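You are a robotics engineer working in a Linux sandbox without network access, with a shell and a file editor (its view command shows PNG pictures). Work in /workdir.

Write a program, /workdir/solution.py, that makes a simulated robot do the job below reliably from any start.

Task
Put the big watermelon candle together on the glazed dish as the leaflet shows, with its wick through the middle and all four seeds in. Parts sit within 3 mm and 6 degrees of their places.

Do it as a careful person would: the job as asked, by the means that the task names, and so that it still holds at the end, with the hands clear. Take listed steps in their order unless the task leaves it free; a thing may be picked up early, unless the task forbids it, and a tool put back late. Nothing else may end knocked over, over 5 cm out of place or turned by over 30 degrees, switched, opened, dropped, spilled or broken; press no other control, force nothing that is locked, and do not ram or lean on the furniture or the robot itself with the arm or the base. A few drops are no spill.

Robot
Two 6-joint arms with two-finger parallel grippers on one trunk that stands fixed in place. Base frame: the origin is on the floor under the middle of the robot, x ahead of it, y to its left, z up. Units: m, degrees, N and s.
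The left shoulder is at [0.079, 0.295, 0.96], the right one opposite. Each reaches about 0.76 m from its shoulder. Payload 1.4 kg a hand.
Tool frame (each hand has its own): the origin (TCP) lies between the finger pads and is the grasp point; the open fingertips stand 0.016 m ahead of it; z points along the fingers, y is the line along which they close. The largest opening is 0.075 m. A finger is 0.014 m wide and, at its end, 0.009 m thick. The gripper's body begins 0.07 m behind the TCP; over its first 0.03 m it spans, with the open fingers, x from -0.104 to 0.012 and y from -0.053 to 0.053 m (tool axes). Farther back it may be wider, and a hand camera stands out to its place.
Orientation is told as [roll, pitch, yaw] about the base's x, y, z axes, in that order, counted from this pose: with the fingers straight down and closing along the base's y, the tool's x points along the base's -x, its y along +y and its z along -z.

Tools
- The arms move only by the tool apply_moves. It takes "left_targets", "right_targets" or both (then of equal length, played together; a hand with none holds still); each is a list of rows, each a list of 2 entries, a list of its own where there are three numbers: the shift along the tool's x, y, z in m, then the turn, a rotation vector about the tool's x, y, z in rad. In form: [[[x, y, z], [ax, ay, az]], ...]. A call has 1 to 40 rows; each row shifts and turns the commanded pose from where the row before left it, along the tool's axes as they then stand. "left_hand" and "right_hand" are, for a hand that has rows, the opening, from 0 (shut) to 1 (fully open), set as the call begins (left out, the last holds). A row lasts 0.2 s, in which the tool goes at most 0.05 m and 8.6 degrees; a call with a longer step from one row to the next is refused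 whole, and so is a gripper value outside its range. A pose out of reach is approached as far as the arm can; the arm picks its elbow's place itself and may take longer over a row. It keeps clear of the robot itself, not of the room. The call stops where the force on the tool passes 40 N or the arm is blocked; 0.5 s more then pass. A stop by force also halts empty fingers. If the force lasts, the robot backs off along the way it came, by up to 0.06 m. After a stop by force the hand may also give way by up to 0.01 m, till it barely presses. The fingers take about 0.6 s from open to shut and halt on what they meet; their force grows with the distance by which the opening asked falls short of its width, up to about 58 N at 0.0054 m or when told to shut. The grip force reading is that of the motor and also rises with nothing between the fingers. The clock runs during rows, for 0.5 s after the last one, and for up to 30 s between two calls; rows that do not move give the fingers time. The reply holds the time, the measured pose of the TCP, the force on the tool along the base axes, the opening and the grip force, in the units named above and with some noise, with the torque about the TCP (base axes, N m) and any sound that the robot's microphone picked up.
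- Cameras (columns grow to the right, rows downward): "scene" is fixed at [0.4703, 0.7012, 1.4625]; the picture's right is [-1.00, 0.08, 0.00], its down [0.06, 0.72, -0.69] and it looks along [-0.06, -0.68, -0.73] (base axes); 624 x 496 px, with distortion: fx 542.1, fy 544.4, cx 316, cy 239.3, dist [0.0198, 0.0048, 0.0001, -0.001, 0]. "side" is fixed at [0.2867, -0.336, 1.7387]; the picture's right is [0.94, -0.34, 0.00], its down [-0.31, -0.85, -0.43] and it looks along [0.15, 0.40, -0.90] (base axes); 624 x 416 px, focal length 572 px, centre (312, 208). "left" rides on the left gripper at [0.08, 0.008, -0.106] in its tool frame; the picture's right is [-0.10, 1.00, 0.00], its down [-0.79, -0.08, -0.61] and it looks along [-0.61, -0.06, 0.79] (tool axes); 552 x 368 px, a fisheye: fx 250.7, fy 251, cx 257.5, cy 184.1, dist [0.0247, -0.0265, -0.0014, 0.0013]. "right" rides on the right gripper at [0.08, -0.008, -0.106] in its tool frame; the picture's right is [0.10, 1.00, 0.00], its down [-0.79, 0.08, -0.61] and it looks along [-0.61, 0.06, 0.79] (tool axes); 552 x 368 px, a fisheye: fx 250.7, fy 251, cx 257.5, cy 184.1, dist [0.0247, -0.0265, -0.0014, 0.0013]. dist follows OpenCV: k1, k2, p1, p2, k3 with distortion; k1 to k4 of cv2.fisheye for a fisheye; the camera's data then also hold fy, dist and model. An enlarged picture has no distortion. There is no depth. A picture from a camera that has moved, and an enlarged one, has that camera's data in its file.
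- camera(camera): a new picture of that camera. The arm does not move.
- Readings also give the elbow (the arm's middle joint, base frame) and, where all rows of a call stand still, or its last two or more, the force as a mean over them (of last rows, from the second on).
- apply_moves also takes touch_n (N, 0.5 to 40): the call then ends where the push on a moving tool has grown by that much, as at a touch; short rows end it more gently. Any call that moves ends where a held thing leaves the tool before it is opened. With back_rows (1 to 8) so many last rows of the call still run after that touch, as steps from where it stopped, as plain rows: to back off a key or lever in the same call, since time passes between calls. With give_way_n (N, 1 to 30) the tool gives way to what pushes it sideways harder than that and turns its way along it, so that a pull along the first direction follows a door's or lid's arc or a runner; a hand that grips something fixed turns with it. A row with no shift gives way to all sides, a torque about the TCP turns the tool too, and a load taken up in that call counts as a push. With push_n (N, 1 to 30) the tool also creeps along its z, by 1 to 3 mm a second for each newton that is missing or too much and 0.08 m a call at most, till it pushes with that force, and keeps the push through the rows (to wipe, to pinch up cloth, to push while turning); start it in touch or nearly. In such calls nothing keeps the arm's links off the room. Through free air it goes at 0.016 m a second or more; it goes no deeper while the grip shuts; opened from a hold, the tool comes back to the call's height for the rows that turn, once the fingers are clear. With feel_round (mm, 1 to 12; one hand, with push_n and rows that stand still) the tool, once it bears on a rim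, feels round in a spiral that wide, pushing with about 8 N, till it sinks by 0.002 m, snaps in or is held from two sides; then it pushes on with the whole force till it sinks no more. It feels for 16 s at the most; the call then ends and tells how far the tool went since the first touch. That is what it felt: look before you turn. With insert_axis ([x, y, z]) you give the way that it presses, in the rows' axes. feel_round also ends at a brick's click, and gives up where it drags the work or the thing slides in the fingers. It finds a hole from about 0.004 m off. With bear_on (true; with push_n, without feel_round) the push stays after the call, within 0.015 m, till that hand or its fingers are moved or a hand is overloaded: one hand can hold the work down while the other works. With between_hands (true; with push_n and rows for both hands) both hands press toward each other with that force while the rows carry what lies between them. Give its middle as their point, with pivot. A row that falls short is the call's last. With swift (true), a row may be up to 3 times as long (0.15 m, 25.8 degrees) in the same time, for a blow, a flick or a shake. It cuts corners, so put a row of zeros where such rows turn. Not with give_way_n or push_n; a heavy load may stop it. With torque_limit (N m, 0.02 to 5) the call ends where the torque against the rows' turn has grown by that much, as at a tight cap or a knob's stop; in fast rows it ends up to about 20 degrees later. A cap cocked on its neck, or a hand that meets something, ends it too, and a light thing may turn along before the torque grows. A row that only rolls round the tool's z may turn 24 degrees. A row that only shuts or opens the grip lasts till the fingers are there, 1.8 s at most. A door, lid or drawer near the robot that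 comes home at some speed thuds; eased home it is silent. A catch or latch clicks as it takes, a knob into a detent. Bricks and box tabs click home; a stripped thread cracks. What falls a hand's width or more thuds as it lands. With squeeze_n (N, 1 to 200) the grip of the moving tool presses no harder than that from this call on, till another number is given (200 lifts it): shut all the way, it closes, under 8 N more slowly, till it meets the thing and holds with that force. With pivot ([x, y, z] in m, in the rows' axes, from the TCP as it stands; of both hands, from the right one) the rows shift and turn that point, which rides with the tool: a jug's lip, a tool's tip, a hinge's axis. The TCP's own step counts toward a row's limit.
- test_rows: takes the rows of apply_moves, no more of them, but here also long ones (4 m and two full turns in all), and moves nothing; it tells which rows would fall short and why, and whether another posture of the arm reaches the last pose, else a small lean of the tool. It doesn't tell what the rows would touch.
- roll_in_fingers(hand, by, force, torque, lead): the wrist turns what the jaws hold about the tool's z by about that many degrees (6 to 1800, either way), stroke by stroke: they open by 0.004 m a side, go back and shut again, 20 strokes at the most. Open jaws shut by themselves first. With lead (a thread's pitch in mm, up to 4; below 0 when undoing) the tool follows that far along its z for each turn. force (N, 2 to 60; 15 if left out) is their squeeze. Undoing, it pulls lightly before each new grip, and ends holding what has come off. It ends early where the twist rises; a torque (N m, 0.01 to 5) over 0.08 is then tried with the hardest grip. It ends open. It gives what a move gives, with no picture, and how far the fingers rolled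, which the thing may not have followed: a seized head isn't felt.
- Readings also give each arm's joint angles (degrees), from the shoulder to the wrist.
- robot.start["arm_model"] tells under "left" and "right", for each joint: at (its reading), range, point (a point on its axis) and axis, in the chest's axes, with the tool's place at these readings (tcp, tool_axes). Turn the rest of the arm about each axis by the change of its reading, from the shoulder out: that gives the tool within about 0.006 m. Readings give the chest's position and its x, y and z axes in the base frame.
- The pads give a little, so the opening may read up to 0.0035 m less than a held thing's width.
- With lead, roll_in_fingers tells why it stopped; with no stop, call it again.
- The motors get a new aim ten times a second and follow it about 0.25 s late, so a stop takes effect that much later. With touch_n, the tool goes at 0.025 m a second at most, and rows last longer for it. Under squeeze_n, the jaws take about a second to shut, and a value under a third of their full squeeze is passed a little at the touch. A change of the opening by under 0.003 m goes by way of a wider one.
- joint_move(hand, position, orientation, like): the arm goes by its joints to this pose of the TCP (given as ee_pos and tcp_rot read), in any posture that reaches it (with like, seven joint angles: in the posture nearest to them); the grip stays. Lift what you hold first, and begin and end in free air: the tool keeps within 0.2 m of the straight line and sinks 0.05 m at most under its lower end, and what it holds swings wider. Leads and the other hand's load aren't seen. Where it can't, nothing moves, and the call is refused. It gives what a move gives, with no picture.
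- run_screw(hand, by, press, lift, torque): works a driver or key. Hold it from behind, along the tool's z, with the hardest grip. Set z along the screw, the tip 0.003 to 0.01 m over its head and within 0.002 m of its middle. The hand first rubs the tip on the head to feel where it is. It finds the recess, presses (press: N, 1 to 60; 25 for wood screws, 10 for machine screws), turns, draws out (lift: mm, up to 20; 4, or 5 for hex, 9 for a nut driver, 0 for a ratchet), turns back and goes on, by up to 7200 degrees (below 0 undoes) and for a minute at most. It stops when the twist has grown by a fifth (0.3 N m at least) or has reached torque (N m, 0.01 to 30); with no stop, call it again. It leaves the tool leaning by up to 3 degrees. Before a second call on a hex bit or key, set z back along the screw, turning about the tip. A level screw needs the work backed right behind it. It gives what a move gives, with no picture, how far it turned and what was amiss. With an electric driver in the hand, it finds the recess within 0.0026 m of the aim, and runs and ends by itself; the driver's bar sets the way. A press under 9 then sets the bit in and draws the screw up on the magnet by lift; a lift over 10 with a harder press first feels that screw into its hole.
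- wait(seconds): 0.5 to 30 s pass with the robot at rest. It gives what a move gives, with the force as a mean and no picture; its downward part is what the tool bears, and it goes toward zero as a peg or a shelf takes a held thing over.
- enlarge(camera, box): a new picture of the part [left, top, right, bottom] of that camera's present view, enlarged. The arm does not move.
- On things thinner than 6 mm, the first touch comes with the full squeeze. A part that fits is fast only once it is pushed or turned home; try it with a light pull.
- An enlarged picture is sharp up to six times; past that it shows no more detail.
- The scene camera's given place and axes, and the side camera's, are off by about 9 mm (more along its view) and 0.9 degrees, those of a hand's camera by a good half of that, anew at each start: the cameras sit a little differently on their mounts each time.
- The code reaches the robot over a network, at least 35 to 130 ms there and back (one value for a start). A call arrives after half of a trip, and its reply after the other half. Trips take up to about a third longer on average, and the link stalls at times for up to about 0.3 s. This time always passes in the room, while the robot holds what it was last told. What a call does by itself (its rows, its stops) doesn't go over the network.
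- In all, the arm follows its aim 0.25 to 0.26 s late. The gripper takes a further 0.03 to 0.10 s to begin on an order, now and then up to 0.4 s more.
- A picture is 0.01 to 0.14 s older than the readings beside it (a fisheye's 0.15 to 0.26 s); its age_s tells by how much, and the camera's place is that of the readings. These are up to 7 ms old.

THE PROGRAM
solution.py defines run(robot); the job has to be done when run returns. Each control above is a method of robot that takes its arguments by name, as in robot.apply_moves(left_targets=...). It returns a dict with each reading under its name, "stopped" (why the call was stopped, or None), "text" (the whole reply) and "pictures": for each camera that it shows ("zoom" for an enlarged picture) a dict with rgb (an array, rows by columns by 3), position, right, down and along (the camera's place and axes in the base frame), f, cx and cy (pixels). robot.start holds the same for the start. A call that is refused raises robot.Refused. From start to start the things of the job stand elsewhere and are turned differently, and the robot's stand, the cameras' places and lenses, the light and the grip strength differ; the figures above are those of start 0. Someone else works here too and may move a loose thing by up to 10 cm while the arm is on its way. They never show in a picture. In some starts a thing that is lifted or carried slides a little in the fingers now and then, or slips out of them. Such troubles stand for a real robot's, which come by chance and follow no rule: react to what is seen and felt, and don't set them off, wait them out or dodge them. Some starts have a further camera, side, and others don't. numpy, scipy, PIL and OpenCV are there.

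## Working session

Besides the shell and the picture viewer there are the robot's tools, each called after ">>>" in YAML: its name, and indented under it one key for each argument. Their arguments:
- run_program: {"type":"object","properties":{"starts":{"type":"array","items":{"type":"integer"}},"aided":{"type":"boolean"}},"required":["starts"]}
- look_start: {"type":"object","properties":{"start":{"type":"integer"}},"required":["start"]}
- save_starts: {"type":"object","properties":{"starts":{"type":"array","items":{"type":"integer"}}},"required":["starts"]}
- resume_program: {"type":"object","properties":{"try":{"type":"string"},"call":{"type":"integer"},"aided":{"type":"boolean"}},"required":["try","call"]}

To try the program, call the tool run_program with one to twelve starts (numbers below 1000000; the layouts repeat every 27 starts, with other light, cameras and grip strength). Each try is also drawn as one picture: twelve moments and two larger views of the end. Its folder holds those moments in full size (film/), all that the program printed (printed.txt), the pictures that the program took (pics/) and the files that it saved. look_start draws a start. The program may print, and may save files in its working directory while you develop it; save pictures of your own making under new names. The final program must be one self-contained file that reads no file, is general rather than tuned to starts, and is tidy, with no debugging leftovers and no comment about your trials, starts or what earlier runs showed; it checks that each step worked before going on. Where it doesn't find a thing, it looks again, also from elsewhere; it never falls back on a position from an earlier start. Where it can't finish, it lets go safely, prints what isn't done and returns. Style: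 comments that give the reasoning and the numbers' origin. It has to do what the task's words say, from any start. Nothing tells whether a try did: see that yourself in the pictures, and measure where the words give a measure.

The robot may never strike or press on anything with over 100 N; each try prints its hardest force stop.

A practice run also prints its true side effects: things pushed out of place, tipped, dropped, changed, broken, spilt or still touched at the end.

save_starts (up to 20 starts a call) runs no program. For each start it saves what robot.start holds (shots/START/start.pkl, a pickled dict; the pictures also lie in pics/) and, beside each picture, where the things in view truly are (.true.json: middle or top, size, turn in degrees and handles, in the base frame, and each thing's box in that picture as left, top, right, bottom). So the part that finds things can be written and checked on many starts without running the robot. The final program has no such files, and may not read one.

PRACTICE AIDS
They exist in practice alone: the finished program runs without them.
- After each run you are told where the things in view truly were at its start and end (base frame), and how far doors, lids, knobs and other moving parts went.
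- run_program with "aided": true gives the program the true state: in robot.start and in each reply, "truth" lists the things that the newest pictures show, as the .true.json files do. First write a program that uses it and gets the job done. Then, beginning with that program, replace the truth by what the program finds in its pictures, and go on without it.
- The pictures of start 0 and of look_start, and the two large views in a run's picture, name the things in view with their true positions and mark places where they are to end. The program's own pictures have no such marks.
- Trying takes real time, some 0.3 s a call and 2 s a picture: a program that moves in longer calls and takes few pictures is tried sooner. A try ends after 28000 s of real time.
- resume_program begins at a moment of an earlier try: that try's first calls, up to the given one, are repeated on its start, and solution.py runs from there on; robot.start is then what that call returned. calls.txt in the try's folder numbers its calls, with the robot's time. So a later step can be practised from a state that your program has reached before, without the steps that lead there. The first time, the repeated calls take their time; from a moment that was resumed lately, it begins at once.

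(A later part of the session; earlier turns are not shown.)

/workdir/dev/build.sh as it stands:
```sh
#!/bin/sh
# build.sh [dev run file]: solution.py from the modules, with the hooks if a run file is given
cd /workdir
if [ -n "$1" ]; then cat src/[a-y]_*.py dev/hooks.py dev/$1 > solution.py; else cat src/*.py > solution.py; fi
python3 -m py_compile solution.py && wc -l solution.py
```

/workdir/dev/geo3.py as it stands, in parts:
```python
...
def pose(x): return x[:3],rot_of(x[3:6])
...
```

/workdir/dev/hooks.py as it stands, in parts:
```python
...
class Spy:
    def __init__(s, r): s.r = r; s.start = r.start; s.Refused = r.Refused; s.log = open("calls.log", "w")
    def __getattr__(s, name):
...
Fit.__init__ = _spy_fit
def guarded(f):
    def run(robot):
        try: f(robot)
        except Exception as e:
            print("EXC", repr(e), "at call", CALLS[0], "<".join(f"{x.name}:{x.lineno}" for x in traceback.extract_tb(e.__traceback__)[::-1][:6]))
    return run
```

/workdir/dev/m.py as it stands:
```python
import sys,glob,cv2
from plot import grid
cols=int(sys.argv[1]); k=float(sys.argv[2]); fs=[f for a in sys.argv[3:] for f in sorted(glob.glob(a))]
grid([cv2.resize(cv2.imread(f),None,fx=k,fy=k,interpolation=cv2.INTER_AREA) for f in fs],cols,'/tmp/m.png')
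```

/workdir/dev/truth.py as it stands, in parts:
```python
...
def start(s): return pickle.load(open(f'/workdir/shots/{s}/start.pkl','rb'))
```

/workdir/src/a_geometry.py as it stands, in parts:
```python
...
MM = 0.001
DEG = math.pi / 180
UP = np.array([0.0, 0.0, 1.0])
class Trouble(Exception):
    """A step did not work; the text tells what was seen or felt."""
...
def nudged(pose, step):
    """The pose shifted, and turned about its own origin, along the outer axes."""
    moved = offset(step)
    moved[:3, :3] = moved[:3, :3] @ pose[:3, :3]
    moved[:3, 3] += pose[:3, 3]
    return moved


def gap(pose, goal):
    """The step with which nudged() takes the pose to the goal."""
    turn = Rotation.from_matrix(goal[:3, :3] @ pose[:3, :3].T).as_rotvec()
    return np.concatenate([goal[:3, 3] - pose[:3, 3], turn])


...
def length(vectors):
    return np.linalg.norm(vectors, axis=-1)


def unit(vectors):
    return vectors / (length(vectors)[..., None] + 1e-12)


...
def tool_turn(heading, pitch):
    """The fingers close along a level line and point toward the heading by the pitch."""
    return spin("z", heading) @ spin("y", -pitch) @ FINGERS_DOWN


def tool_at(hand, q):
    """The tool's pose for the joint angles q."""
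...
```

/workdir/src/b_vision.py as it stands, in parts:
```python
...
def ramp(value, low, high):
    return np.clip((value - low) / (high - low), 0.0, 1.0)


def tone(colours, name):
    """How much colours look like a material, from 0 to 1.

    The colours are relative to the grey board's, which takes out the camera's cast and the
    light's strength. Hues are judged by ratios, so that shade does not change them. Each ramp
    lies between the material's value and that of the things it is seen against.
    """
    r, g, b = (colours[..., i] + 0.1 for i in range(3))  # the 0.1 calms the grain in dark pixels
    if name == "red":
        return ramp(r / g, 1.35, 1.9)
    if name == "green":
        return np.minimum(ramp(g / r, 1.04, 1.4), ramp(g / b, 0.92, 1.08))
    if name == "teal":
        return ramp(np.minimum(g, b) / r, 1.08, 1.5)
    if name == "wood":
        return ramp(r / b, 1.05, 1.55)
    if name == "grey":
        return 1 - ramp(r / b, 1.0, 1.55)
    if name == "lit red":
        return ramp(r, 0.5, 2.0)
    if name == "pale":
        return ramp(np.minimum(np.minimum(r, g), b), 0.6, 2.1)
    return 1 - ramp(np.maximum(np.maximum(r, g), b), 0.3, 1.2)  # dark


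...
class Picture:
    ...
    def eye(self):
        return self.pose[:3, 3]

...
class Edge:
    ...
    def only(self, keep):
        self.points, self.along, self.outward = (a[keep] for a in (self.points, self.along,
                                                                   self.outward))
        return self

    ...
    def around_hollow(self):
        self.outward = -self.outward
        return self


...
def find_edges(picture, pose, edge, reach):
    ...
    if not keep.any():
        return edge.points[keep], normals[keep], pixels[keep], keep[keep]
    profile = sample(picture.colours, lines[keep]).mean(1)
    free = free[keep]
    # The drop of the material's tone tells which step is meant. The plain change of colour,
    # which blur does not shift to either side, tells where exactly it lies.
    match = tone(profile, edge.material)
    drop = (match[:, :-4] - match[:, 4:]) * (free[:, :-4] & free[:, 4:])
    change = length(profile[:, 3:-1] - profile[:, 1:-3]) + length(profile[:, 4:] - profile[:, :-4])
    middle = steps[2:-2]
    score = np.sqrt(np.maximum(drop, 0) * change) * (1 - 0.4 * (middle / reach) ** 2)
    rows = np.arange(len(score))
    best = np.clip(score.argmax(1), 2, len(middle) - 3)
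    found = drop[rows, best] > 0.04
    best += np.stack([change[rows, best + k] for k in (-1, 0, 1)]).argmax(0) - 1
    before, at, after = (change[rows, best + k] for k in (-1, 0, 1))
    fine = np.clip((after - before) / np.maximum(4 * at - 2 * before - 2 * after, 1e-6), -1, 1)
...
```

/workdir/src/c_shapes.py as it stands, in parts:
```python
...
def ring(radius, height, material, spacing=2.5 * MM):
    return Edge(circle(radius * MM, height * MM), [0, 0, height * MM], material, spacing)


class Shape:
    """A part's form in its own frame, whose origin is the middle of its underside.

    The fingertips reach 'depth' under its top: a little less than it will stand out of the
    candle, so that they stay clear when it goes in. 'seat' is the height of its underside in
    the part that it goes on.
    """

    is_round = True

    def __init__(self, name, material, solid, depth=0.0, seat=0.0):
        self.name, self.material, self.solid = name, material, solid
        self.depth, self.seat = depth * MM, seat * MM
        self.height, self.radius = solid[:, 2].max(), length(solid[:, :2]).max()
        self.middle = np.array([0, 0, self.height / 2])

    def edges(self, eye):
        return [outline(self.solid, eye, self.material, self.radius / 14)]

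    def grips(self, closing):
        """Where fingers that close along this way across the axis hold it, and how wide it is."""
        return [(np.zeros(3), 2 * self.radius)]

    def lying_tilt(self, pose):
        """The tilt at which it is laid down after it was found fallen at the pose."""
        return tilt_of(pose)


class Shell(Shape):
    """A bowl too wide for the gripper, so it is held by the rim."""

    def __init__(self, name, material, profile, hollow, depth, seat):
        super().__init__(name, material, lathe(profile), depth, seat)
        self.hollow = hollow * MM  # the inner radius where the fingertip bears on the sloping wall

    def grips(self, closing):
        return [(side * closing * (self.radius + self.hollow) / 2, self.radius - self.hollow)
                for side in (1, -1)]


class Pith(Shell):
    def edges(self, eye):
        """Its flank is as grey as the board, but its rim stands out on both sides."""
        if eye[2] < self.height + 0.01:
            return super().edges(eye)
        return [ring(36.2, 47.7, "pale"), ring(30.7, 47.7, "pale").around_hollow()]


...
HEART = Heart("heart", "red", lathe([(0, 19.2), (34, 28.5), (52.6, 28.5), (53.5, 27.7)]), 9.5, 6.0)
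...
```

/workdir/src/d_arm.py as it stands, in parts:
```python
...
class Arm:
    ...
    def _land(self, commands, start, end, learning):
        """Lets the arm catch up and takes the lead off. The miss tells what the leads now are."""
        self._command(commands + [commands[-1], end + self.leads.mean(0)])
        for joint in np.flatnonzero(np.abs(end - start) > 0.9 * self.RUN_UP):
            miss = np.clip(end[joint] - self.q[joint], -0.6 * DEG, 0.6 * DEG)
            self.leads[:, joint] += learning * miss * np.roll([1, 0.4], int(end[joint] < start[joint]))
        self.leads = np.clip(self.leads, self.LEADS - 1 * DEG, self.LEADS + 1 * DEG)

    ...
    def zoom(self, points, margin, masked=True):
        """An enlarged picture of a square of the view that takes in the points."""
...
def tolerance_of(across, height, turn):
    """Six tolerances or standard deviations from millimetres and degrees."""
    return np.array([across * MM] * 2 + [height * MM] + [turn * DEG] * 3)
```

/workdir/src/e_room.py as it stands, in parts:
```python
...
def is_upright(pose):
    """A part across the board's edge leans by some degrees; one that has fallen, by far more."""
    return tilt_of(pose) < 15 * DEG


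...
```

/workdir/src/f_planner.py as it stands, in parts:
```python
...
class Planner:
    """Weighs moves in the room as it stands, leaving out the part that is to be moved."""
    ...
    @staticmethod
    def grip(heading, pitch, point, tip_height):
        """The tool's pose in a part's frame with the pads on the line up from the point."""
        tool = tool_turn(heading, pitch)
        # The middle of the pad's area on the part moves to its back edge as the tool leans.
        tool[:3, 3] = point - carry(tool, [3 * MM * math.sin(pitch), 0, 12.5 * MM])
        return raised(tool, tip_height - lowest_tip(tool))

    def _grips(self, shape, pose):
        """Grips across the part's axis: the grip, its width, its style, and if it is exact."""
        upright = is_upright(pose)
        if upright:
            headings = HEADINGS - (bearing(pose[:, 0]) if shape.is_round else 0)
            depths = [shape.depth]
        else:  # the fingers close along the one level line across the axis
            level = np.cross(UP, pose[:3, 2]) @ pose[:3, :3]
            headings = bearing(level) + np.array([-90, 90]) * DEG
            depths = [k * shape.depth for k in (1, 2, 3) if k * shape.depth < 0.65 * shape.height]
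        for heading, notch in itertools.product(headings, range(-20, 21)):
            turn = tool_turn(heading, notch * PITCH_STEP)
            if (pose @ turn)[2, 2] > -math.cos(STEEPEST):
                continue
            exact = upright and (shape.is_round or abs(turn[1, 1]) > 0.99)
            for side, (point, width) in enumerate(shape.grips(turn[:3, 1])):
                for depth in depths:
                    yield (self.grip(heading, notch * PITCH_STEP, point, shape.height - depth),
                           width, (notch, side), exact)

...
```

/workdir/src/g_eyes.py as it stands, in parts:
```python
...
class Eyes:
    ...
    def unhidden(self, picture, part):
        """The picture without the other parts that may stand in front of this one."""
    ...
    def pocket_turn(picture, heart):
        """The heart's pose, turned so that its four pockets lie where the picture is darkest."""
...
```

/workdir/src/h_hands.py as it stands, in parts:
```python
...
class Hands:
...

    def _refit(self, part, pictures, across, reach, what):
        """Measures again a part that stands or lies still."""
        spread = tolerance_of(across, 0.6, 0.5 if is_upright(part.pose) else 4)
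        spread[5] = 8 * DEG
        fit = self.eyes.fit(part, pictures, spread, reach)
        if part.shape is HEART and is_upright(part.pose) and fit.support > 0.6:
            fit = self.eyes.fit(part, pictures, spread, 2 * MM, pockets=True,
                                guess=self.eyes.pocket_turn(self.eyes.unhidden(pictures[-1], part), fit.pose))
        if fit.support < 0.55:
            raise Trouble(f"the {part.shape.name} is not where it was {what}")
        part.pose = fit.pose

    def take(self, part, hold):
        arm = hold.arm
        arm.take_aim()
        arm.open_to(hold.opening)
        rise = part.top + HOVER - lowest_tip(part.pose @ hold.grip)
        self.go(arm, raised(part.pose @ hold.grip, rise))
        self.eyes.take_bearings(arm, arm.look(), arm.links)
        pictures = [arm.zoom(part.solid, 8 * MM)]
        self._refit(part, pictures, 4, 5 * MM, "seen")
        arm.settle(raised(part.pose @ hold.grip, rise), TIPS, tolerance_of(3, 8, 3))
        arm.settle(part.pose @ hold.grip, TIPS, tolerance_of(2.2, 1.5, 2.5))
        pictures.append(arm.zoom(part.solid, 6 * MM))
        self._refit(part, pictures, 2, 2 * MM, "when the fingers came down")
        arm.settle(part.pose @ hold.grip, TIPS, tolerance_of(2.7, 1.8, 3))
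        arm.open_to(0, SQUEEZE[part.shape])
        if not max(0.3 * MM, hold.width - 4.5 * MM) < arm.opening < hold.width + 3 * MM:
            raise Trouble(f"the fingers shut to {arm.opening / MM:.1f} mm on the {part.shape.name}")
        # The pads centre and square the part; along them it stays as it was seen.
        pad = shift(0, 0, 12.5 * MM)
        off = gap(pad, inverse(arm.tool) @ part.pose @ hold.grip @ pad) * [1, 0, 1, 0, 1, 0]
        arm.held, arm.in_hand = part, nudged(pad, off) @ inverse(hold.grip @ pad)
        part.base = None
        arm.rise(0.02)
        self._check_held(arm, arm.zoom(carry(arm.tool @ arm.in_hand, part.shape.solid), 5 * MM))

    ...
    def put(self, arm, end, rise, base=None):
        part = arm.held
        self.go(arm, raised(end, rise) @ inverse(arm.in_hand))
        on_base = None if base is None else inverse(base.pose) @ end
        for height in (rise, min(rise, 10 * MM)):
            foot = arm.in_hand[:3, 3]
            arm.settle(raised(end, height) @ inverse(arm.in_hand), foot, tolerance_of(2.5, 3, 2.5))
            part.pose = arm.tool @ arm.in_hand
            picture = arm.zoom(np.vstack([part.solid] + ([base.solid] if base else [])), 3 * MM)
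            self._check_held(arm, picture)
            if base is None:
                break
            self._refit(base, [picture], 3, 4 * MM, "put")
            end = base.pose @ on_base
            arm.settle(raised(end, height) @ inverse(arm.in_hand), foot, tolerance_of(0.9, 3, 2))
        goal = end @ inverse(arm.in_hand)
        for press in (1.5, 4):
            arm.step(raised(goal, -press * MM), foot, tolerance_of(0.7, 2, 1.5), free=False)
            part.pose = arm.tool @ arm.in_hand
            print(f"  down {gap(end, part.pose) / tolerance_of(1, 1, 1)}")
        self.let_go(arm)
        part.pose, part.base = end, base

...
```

View /tmp/m.png

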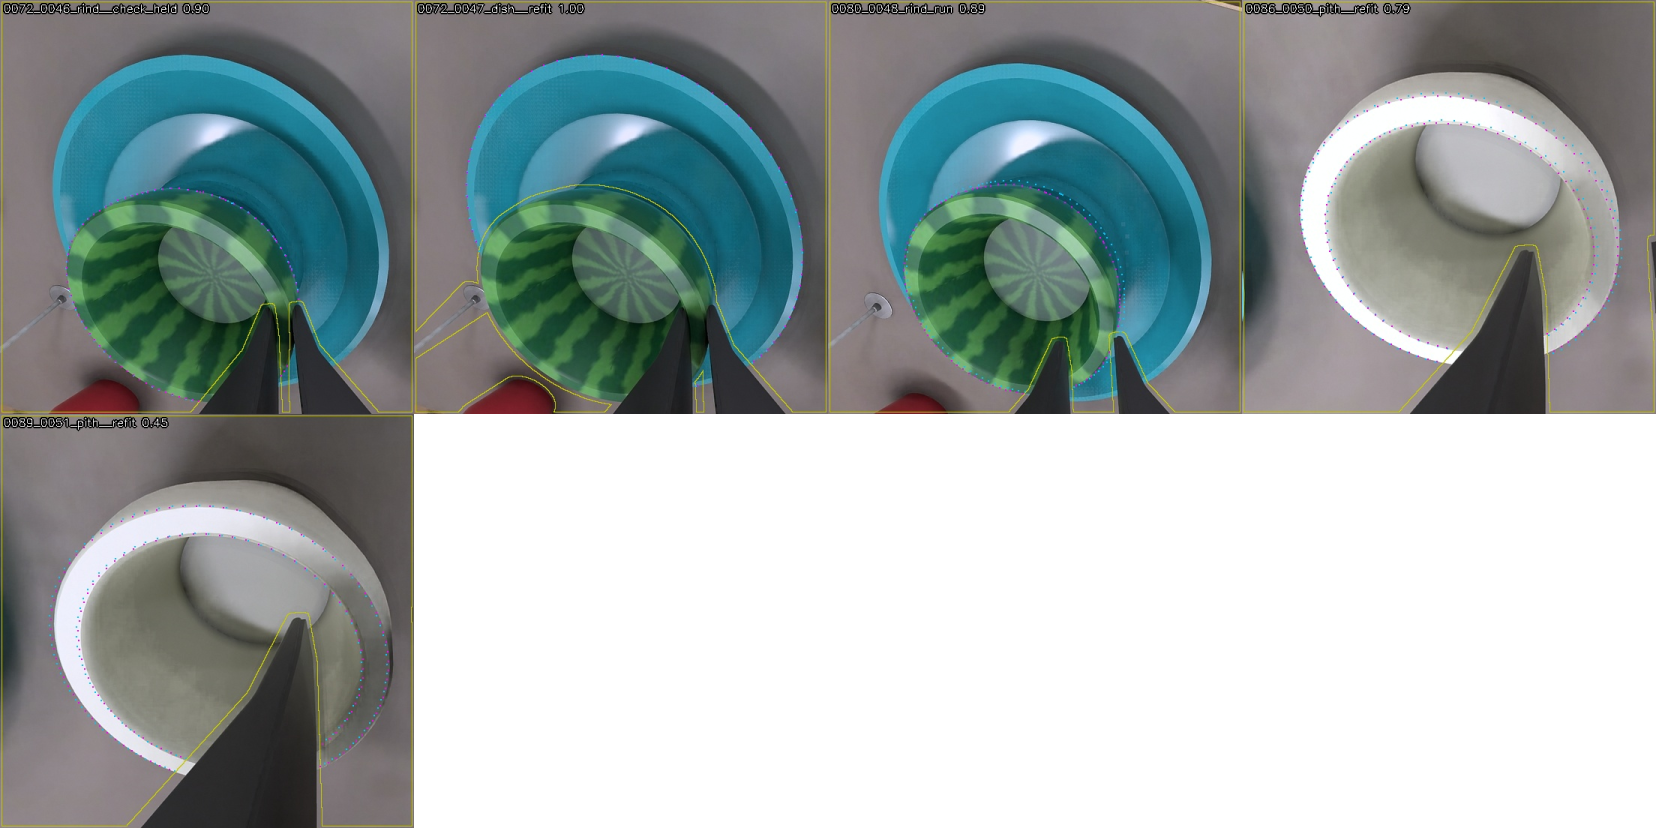

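```bash
cd /workdir/src && python3 - <<'E'
def sub(f,*pairs):
    s=open(f).read()
    for a,b in zip(pairs[::2],pairs[1::2]):
        assert a in s,(f,a); s=s.replace(a,b)
    open(f,'w').write(s)
open('../dev/ed.py','w').write('''def sub(f,*pairs):
    f='/workdir/src/'+f if '/' not in f else f
    s=open(f).read()
    for a,b in zip(pairs[::2],pairs[1::2]):
        assert a in s,(f,a); s=s.replace(a,b)
    open(f,'w').write(s)
def between(f,a,b,new):
    f='/workdir/src/'+f if '/' not in f else f
    s=open(f).read(); i=s.index(a); j=s.index(b,i) if b else len(s); open(f,'w').write(s[:i]+new+s[j:])
''')
import sys; sys.path.insert(0,'../dev'); from ed import *
sub('b_vision.py','''    change = length(profile''','''    if edge.material == "pale":  # in shade a pale thing may be the darker side
        drop = np.maximum(drop, -0.5 * drop)
    change = length(profile''','ramp(np.minimum(np.minimum(r, g), b), 0.6, 2.1)','ramp(np.log(g), -0.9, 0.9)','> 0.04','> 0.03')
sub('c_shapes.py','''        """Its flank is as grey as the board, but its rim stands out on both sides."""
        if eye[2] < self.height + 0.01:
            return super().edges(eye)
        return [ring(36.2, 47.7, "pale"), ring(30.7, 47.7, "pale").around_hollow()]
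''','''        """Its flank is nearly as grey as the board, so the edges of its rim are used as well."""
        if eye[2] < self.height + 0.01:
            return super().edges(eye)
        near_rim = ring(35.8, 48, "pale")
        near_rim.only(np.sum(near_rim.outward * unit(eye - near_rim.points), 1) > 0.2)
        return super().edges(eye) + [near_rim, ring(30.7, 48, "pale").around_hollow()]
''','''    is_round = True
''','''    is_round = True
    lean = 0.0
''','''so it is held by the rim."""
''','''so it is held by the rim.

    The wall slopes inside, and the bowl droops till that side lies nearly flat on the pad. So
    the fingers lean as much from the start.
    """

    lean = 12 * DEG
''')
sub('f_planner.py','''    def grip(heading, pitch, point, tip_height):''','''    def grip(heading, pitch, point, tip_height, lean=0.0):''','''        tool = tool_turn(heading, pitch)
        # The''','''        tool = tool_turn(heading, pitch)
        # The fingertips lean toward the part's axis.
        tool = nudged(tool, np.append(np.zeros(3), lean * np.cross(UP, -unit(point))) * -1)
        # The''','''point, shape.height - depth),
                           width''','''point, shape.height - depth,
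                                     shape.lean), width''')
sub('f_planner.py',"lean * np.cross(UP, -unit(point))) * -1)","lean * np.cross(UP, unit(point))))")
between('h_hands.py','    def _refit','    def take','''    def _refit(self, part, picture, spread, reach):
        """Measures again a part that is at rest; gives how uncertain its pose then still is."""
        fit = self.eyes.fit(part, [picture], spread, reach)
        if part.shape is HEART and is_upright(part.pose) and fit.support > 0.6:
            guess = self.eyes.pocket_turn(self.eyes.unhidden(picture, part), fit.pose)
            fit = self.eyes.fit(part, [picture], spread, 2 * MM, guess, pockets=True)
        if fit.support < 0.55:
            raise Trouble(f"the {part.shape.name} is not where it was seen")
        part.pose = fit.pose
        return fit.covariance

    @staticmethod
    def _at_rest(part, across):
        """How far a part may be from where it was seen from another pose."""
        return np.append(tolerance_of(across, 0.6, 0.5 if is_upright(part.pose) else 4)[:5], 8 * DEG)

''')
sub('h_hands.py','''        pictures = [arm.zoom(part.solid, 8 * MM)]
        self._refit(part, pictures, 4, 5 * MM, "seen")
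''','''        doubt = self._refit(part, arm.zoom(part.solid, 8 * MM), self._at_rest(part, 4), 5 * MM)
''','''        pictures.append(arm.zoom(part.solid, 6 * MM))
        self._refit(part, pictures, 2, 2 * MM, "when the fingers came down")
''','''        doubt += np.diag(tolerance_of(0.6, 0.3, 0.2) ** 2)  # what the short move may hide
        self._refit(part, arm.zoom(part.solid, 6 * MM), doubt, 2.5 * MM)
''','''self._refit(base, [picture], 3, 4 * MM, "put")''','''self._refit(base, picture, self._at_rest(base, 3), 4 * MM)''')
sub('../dev/hooks.py','def guarded(f):','''_land = Arm._land
LANDS = []
def _spy_land(self, commands, start, end, learning):
    q0, leads = self.q, self.leads.copy(); _land(self, commands, start, end, learning)
    LANDS.append(dict(call=CALLS[0], hand=self.hand, q0=q0, start=start, end=end, q=self.q, leads=leads, learning=learning, held=self.held and self.held.shape.name))
    SPY[0].log.write("     turn " + " ".join(f"{a / DEG:5.1f}" for a in end - start) + " miss " + " ".join(f"{a / DEG:5.2f}" for a in self.q - end) + f" mm {gap(tool_at(self.hand, end), tool_at(self.hand, self.q))[:3] / MM}\\n")
Arm._land = _spy_land
SPY = []
def guarded(f):''','s.r = r;','SPY.append(s); s.r = r;','''[::-1][:6]))
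''','''[::-1][:6]))
        pickle.dump(LANDS, open("lands.pkl", "wb"))
''')
E
cd ../dev; python3 -c "
from lib import *
g=Planner.grip(0,0,np.array([0,.04,0]),.037,12*DEG); print(g.round(3))"; cat > cl.sh <<'E'
# cl.sh from to : short call log
awk -v a=$1 -v b=$2 '/^[0-9]/{n=$1} n>=a && n<=b' calls.log | sed -E 's/apply_moves _call<(_command<_land<_spy_land<)?//; s/<(mount|run|<module>)[^ ]*//; s/ t=[0-9.]+//; s/, /,/g; s/ +/ /g' | cut -c1-${3:-130}
E
./build.sh run_aided.py
```

```text
[[-1.    0.    0.    0.  ]
 [ 0.    0.98 -0.21  0.04]
 [ 0.   -0.21 -0.98  0.05]
 [ 0.    0.    0.    1.  ]]
1657 solution.py
```

>>> run_program:
  starts: [1]
  aided: true

```text
start 1: the program ran to its end; ended at 208 s after 89 calls; force stops 0; side effects: none; picture: runs/016_start1/film.png
truly, at the start (base frame, m): wax rind shell middle [0.512, 0.333, 0.761], turned 52.0 degrees; wax pith shell middle [0.389, 0.228, 0.763], turned 1.0 degrees; short wick middle [0.447, -0.022, 0.773], turned 68.0 degrees; wax melon heart middle [0.533, 0.001, 0.766], turned 59.0 degrees; wax seed middle [0.47, -0.087, 0.747], turned -99.0 degrees; wax seed middle [0.512, -0.116, 0.747], turned 144.0 degrees; wax seed middle [0.346, -0.166, 0.747], turned 10.0 degrees; wax seed middle [0.307, -0.213, 0.747], turned -77.0 degrees; glazed candle dish middle [0.385, 0.08, 0.749], turned -90.0 degrees; melon board middle [0.435, 0.08, 0.737], turned -90.0 degrees
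truly, at the end (base frame, m): wax rind shell middle [0.386, 0.08, 0.771], turned 48.0 degrees; wax pith shell middle [0.387, 0.229, 0.763], turned 2.0 degrees; short wick middle [0.447, -0.022, 0.773], turned 68.0 degrees; wax melon heart middle [0.533, 0.001, 0.766], turned 59.0 degrees; wax seed middle [0.47, -0.087, 0.747], turned -99.0 degrees; wax seed middle [0.512, -0.116, 0.747], turned 144.0 degrees; wax seed middle [0.346, -0.166, 0.747], turned 10.0 degrees; wax seed middle [0.307, -0.213, 0.747], turned -77.0 degrees; glazed candle dish middle [0.385, 0.08, 0.749], turned -90.0 degrees; melon board middle [0.435, 0.08, 0.737], turned -90.0 degrees; melon leaflet middle [0.707, 0.096, 0.863], turned -91.0 degrees
left 9 [ 0.3  0.2  0.6 -0.  -1.7  1.7 -3.2 -0.8 -7.1]
right 9 [ 0.5  0.1  1.  -0.  -1.2  0.7 -0.5 -1.6 -5.8]
frame [-3.6 -4.   0. ]
rind 49
  down [-0.3  0.5  0.1  0.7  0.6 -0.3]
  down [ 0.1  0.3 -0.4  0.6  0.7  0.1]
   [([0.386, 0.08, 0.771], 48.0, 0)] [386.1  81.7 771.3]
pith 78
EXC Trouble('the left arm was stopped: stopped in row 11 (left hand): the held thing left the tool; the commanded pose is now the measured one') at call 89 _take:740<_call:730<_command:757<_land:767<_spy_land:1626<step:836
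```

```bash
cd /workdir/runs/016_start1; sh /workdir/dev/cl.sh 57 63 110;  sh /workdir/dev/cl.sh 69 75 110; sh /workdir/dev/cl.sh 85 89 110; tail -11 fits.log | cut -c1-140;  python3 /workdir/dev/m.py 4 .75 'fit_006[01]*.jpg' 'fit_008*.jpg' 'film/*1[12]*'
```

```text
57 step<settle left n=18 p=[0.4988,0.3734,0.7903] F=[0.8,-0.2,-0.5] w=0.0254 g=0.1 
 turn 0.0 0.0 4.4 -5.3 0.7 2.0 miss 0.03 -0.06 -0.04 0.04 -0.30 -0.25 mm [ 0.3 -0.3 0.7]
58 enlarge zoom<take 
59 open_to<take left n=3 p=[0.4987,0.3739,0.7902] F=[1.3,-0.1,0.3] w=0.0075 g=39.1 
60 step<rise left n=13 p=[0.4942,0.3723,0.8016] F=[3.2,1.7,-2.1] w=0.0075 g=38.5 
 turn 0.0 -2.5 0.0 1.9 0.0 0.2 miss -0.05 1.25 -0.11 0.30 -0.02 -0.04 mm [-3.8 -1.3 -8.6]
61 enlarge zoom<take 
62 glide<_travel left n=8 p=[0.4923,0.3722,0.8255] F=[-0.1,-0.3,-2.4] w=0.0075 g=39.1 
 turn 0.0 -2.0 -3.4 5.3 -0.0 -0.0 miss 0.06 0.63 0.40 -0.28 0.02 0.07 mm [-2.3 -0.1 -6.2]
63 glide<_travel left n=17 p=[0.3741,0.1217,0.8295] F=[1.5,-0.3,-0.9] w=0.0075 g=38.9 
 turn -35.6 -26.1 43.7 -25.0 1.8 33.2 miss 0.13 0.35 0.03 0.21 0.35 0.01 mm [-0.9 2.3 -2.5]
69 step<settle left n=12 p=[0.376,0.1209,0.8169] F=[-2.0,0.5,-1.2] w=0.0075 g=39.3 
 turn 0.0 0.0 0.0 0.0 -0.7 0.0 miss 0.10 0.03 -0.04 0.02 0.01 -0.06 mm [ 0.4 0.6 -0. ]
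70 step<settle left n=13 p=[0.3756,0.1201,0.8083] F=[2.2,-1.1,-2.0] w=0.0075 g=38.6 
 turn 0.0 1.1 0.0 -0.9 -0.7 -0.7 miss -0.10 0.28 0.04 -0.12 0.01 -0.09 mm [-0.8 -0.3 -1.8]
71 enlarge zoom<put 
72 step<settle left n=12 p=[0.3771,0.1207,0.8108] F=[-0.3,0.4,-0.2] w=0.0075 g=38.9 
 turn 0.0 0.7 0.0 0.0 0.7 -0.7 miss -0.05 -0.11 -0.04 0.04 0.09 -0.03 mm [ 0.3 -0.2 0.7]
73 step<put left n=12 p=[0.377,0.1214,0.8007] F=[-2.9,0.7,-0.2] w=0.0075 g=38.8 
 turn 0.0 1.9 0.0 -1.3 0.0 0.0 miss 0.07 -0.30 0.07 0.21 0.06 0.03 mm [-0.1 0.7 1.5]
74 step<put left n=9 p=[0.3771,0.1211,0.8002] F=[-1.7,0.2,0.6] w=0.0075 g=38.6 
 turn 0.0 0.7 0.0 -0.5 0.0 0.4 miss 0.01 -0.57 0.03 0.40 0.00 0.07 mm [-0.2 0.1 3.4]
75 open_to<let_go<put left n=3 p=[0.3773,0.1206,0.8003] F=[-1.6,0.5,0.3] w=0.0167 g=0.1 
85 step<settle left n=18 p=[0.3916,0.2615,0.8131] F=[-0.4,-0.7,-0.1] w=0.0244 g=0.0 
 turn -0.7 1.4 -2.2 1.9 0.7 -3.9 miss -0.02 0.00 -0.15 0.18 -0.16 0.27 mm [ 0.2 -0.8 0.7]
86 step<settle left n=17 p=[0.3933,0.2609,0.7928] F=[0.5,-0.3,0.2] w=0.0244 g=0.1 
 turn 0.0 3.4 0.0 -2.4 0.7 -0.7 miss -0.02 -0.10 0.00 -0.20 -0.39 0.09 mm [ 1. -1.4 0.6]
87 enlarge zoom<take 
88 open_to<take left n=3 p=[0.3932,0.2612,0.7929] F=[-0.5,0.1,0.7] w=0.0059 g=26.4 
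89 step<rise left n=14 p=[0.3914,0.2614,0.8104] F=[-0.3,0.4,-0.7] w=0.0 g=32.1 stopped in row 11 (left hand): 
0056_0041_rind__refit take sup 0.92 n 93 moved [ 0.1 -0.2  0.5 -0.1  0.   2. ] at [508.5 328.8 739.5]
0058_0042_rind__refit take sup 0.85 n 92 moved [ 0.1 -0.2  0.  -0.1 -0.1  0.3] at [508.5 328.6 739.5]
0061_0043_rind__check_held take sup 0.91 n 80 moved [ 0.1 -0.   0.2 -0.  -0.1  1. ] at [503.9 327.2 750.9]
0066_0044_rind__check_held put sup 0.94 n 79 moved [-0.   0.1 -0.1  0.2 -0.   0.5] at [382.1  77.8 765.3]
0066_0045_dish__refit put sup 1.00 n 54 moved [ 0.8  1.   0.6  0.  -0.1  0.5] at [382.2  77.  739.6]
0071_0046_rind__check_held put sup 0.91 n 79 moved [-0.1  0.  -0.   0.1  0.1  1.1] at [381.4  77.2 757.2]
0071_0047_dish__refit put sup 1.00 n 53 moved [ 0.4  0.7  0.2 -0.   0.   0.8] at [382.5  77.7 739.8]
0078_0048_rind_run run sup 0.89 n 91 moved [ 1.3 -0.5 -0.2 -0.1 -0.2  0.9] at [383.8  77.2 749.1]
0083_0049__take_bearings take sup 0.91 n 230 moved [-0.4 -1.1  0.   0.1  0.   0. ] at [309.2 287.5 913.3]
0084_0050_pith__refit take sup 0.92 n 204 moved [ 0.5  0.2 -0.3  0.3  0.2 -4.4] at [385.9 224.2 738.7]
0087_0051_pith__refit take sup 0.91 n 195 moved [-0.3 -0.4  0.3 -0.   0.1 -0.6] at [385.6 223.8 738.9]
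```

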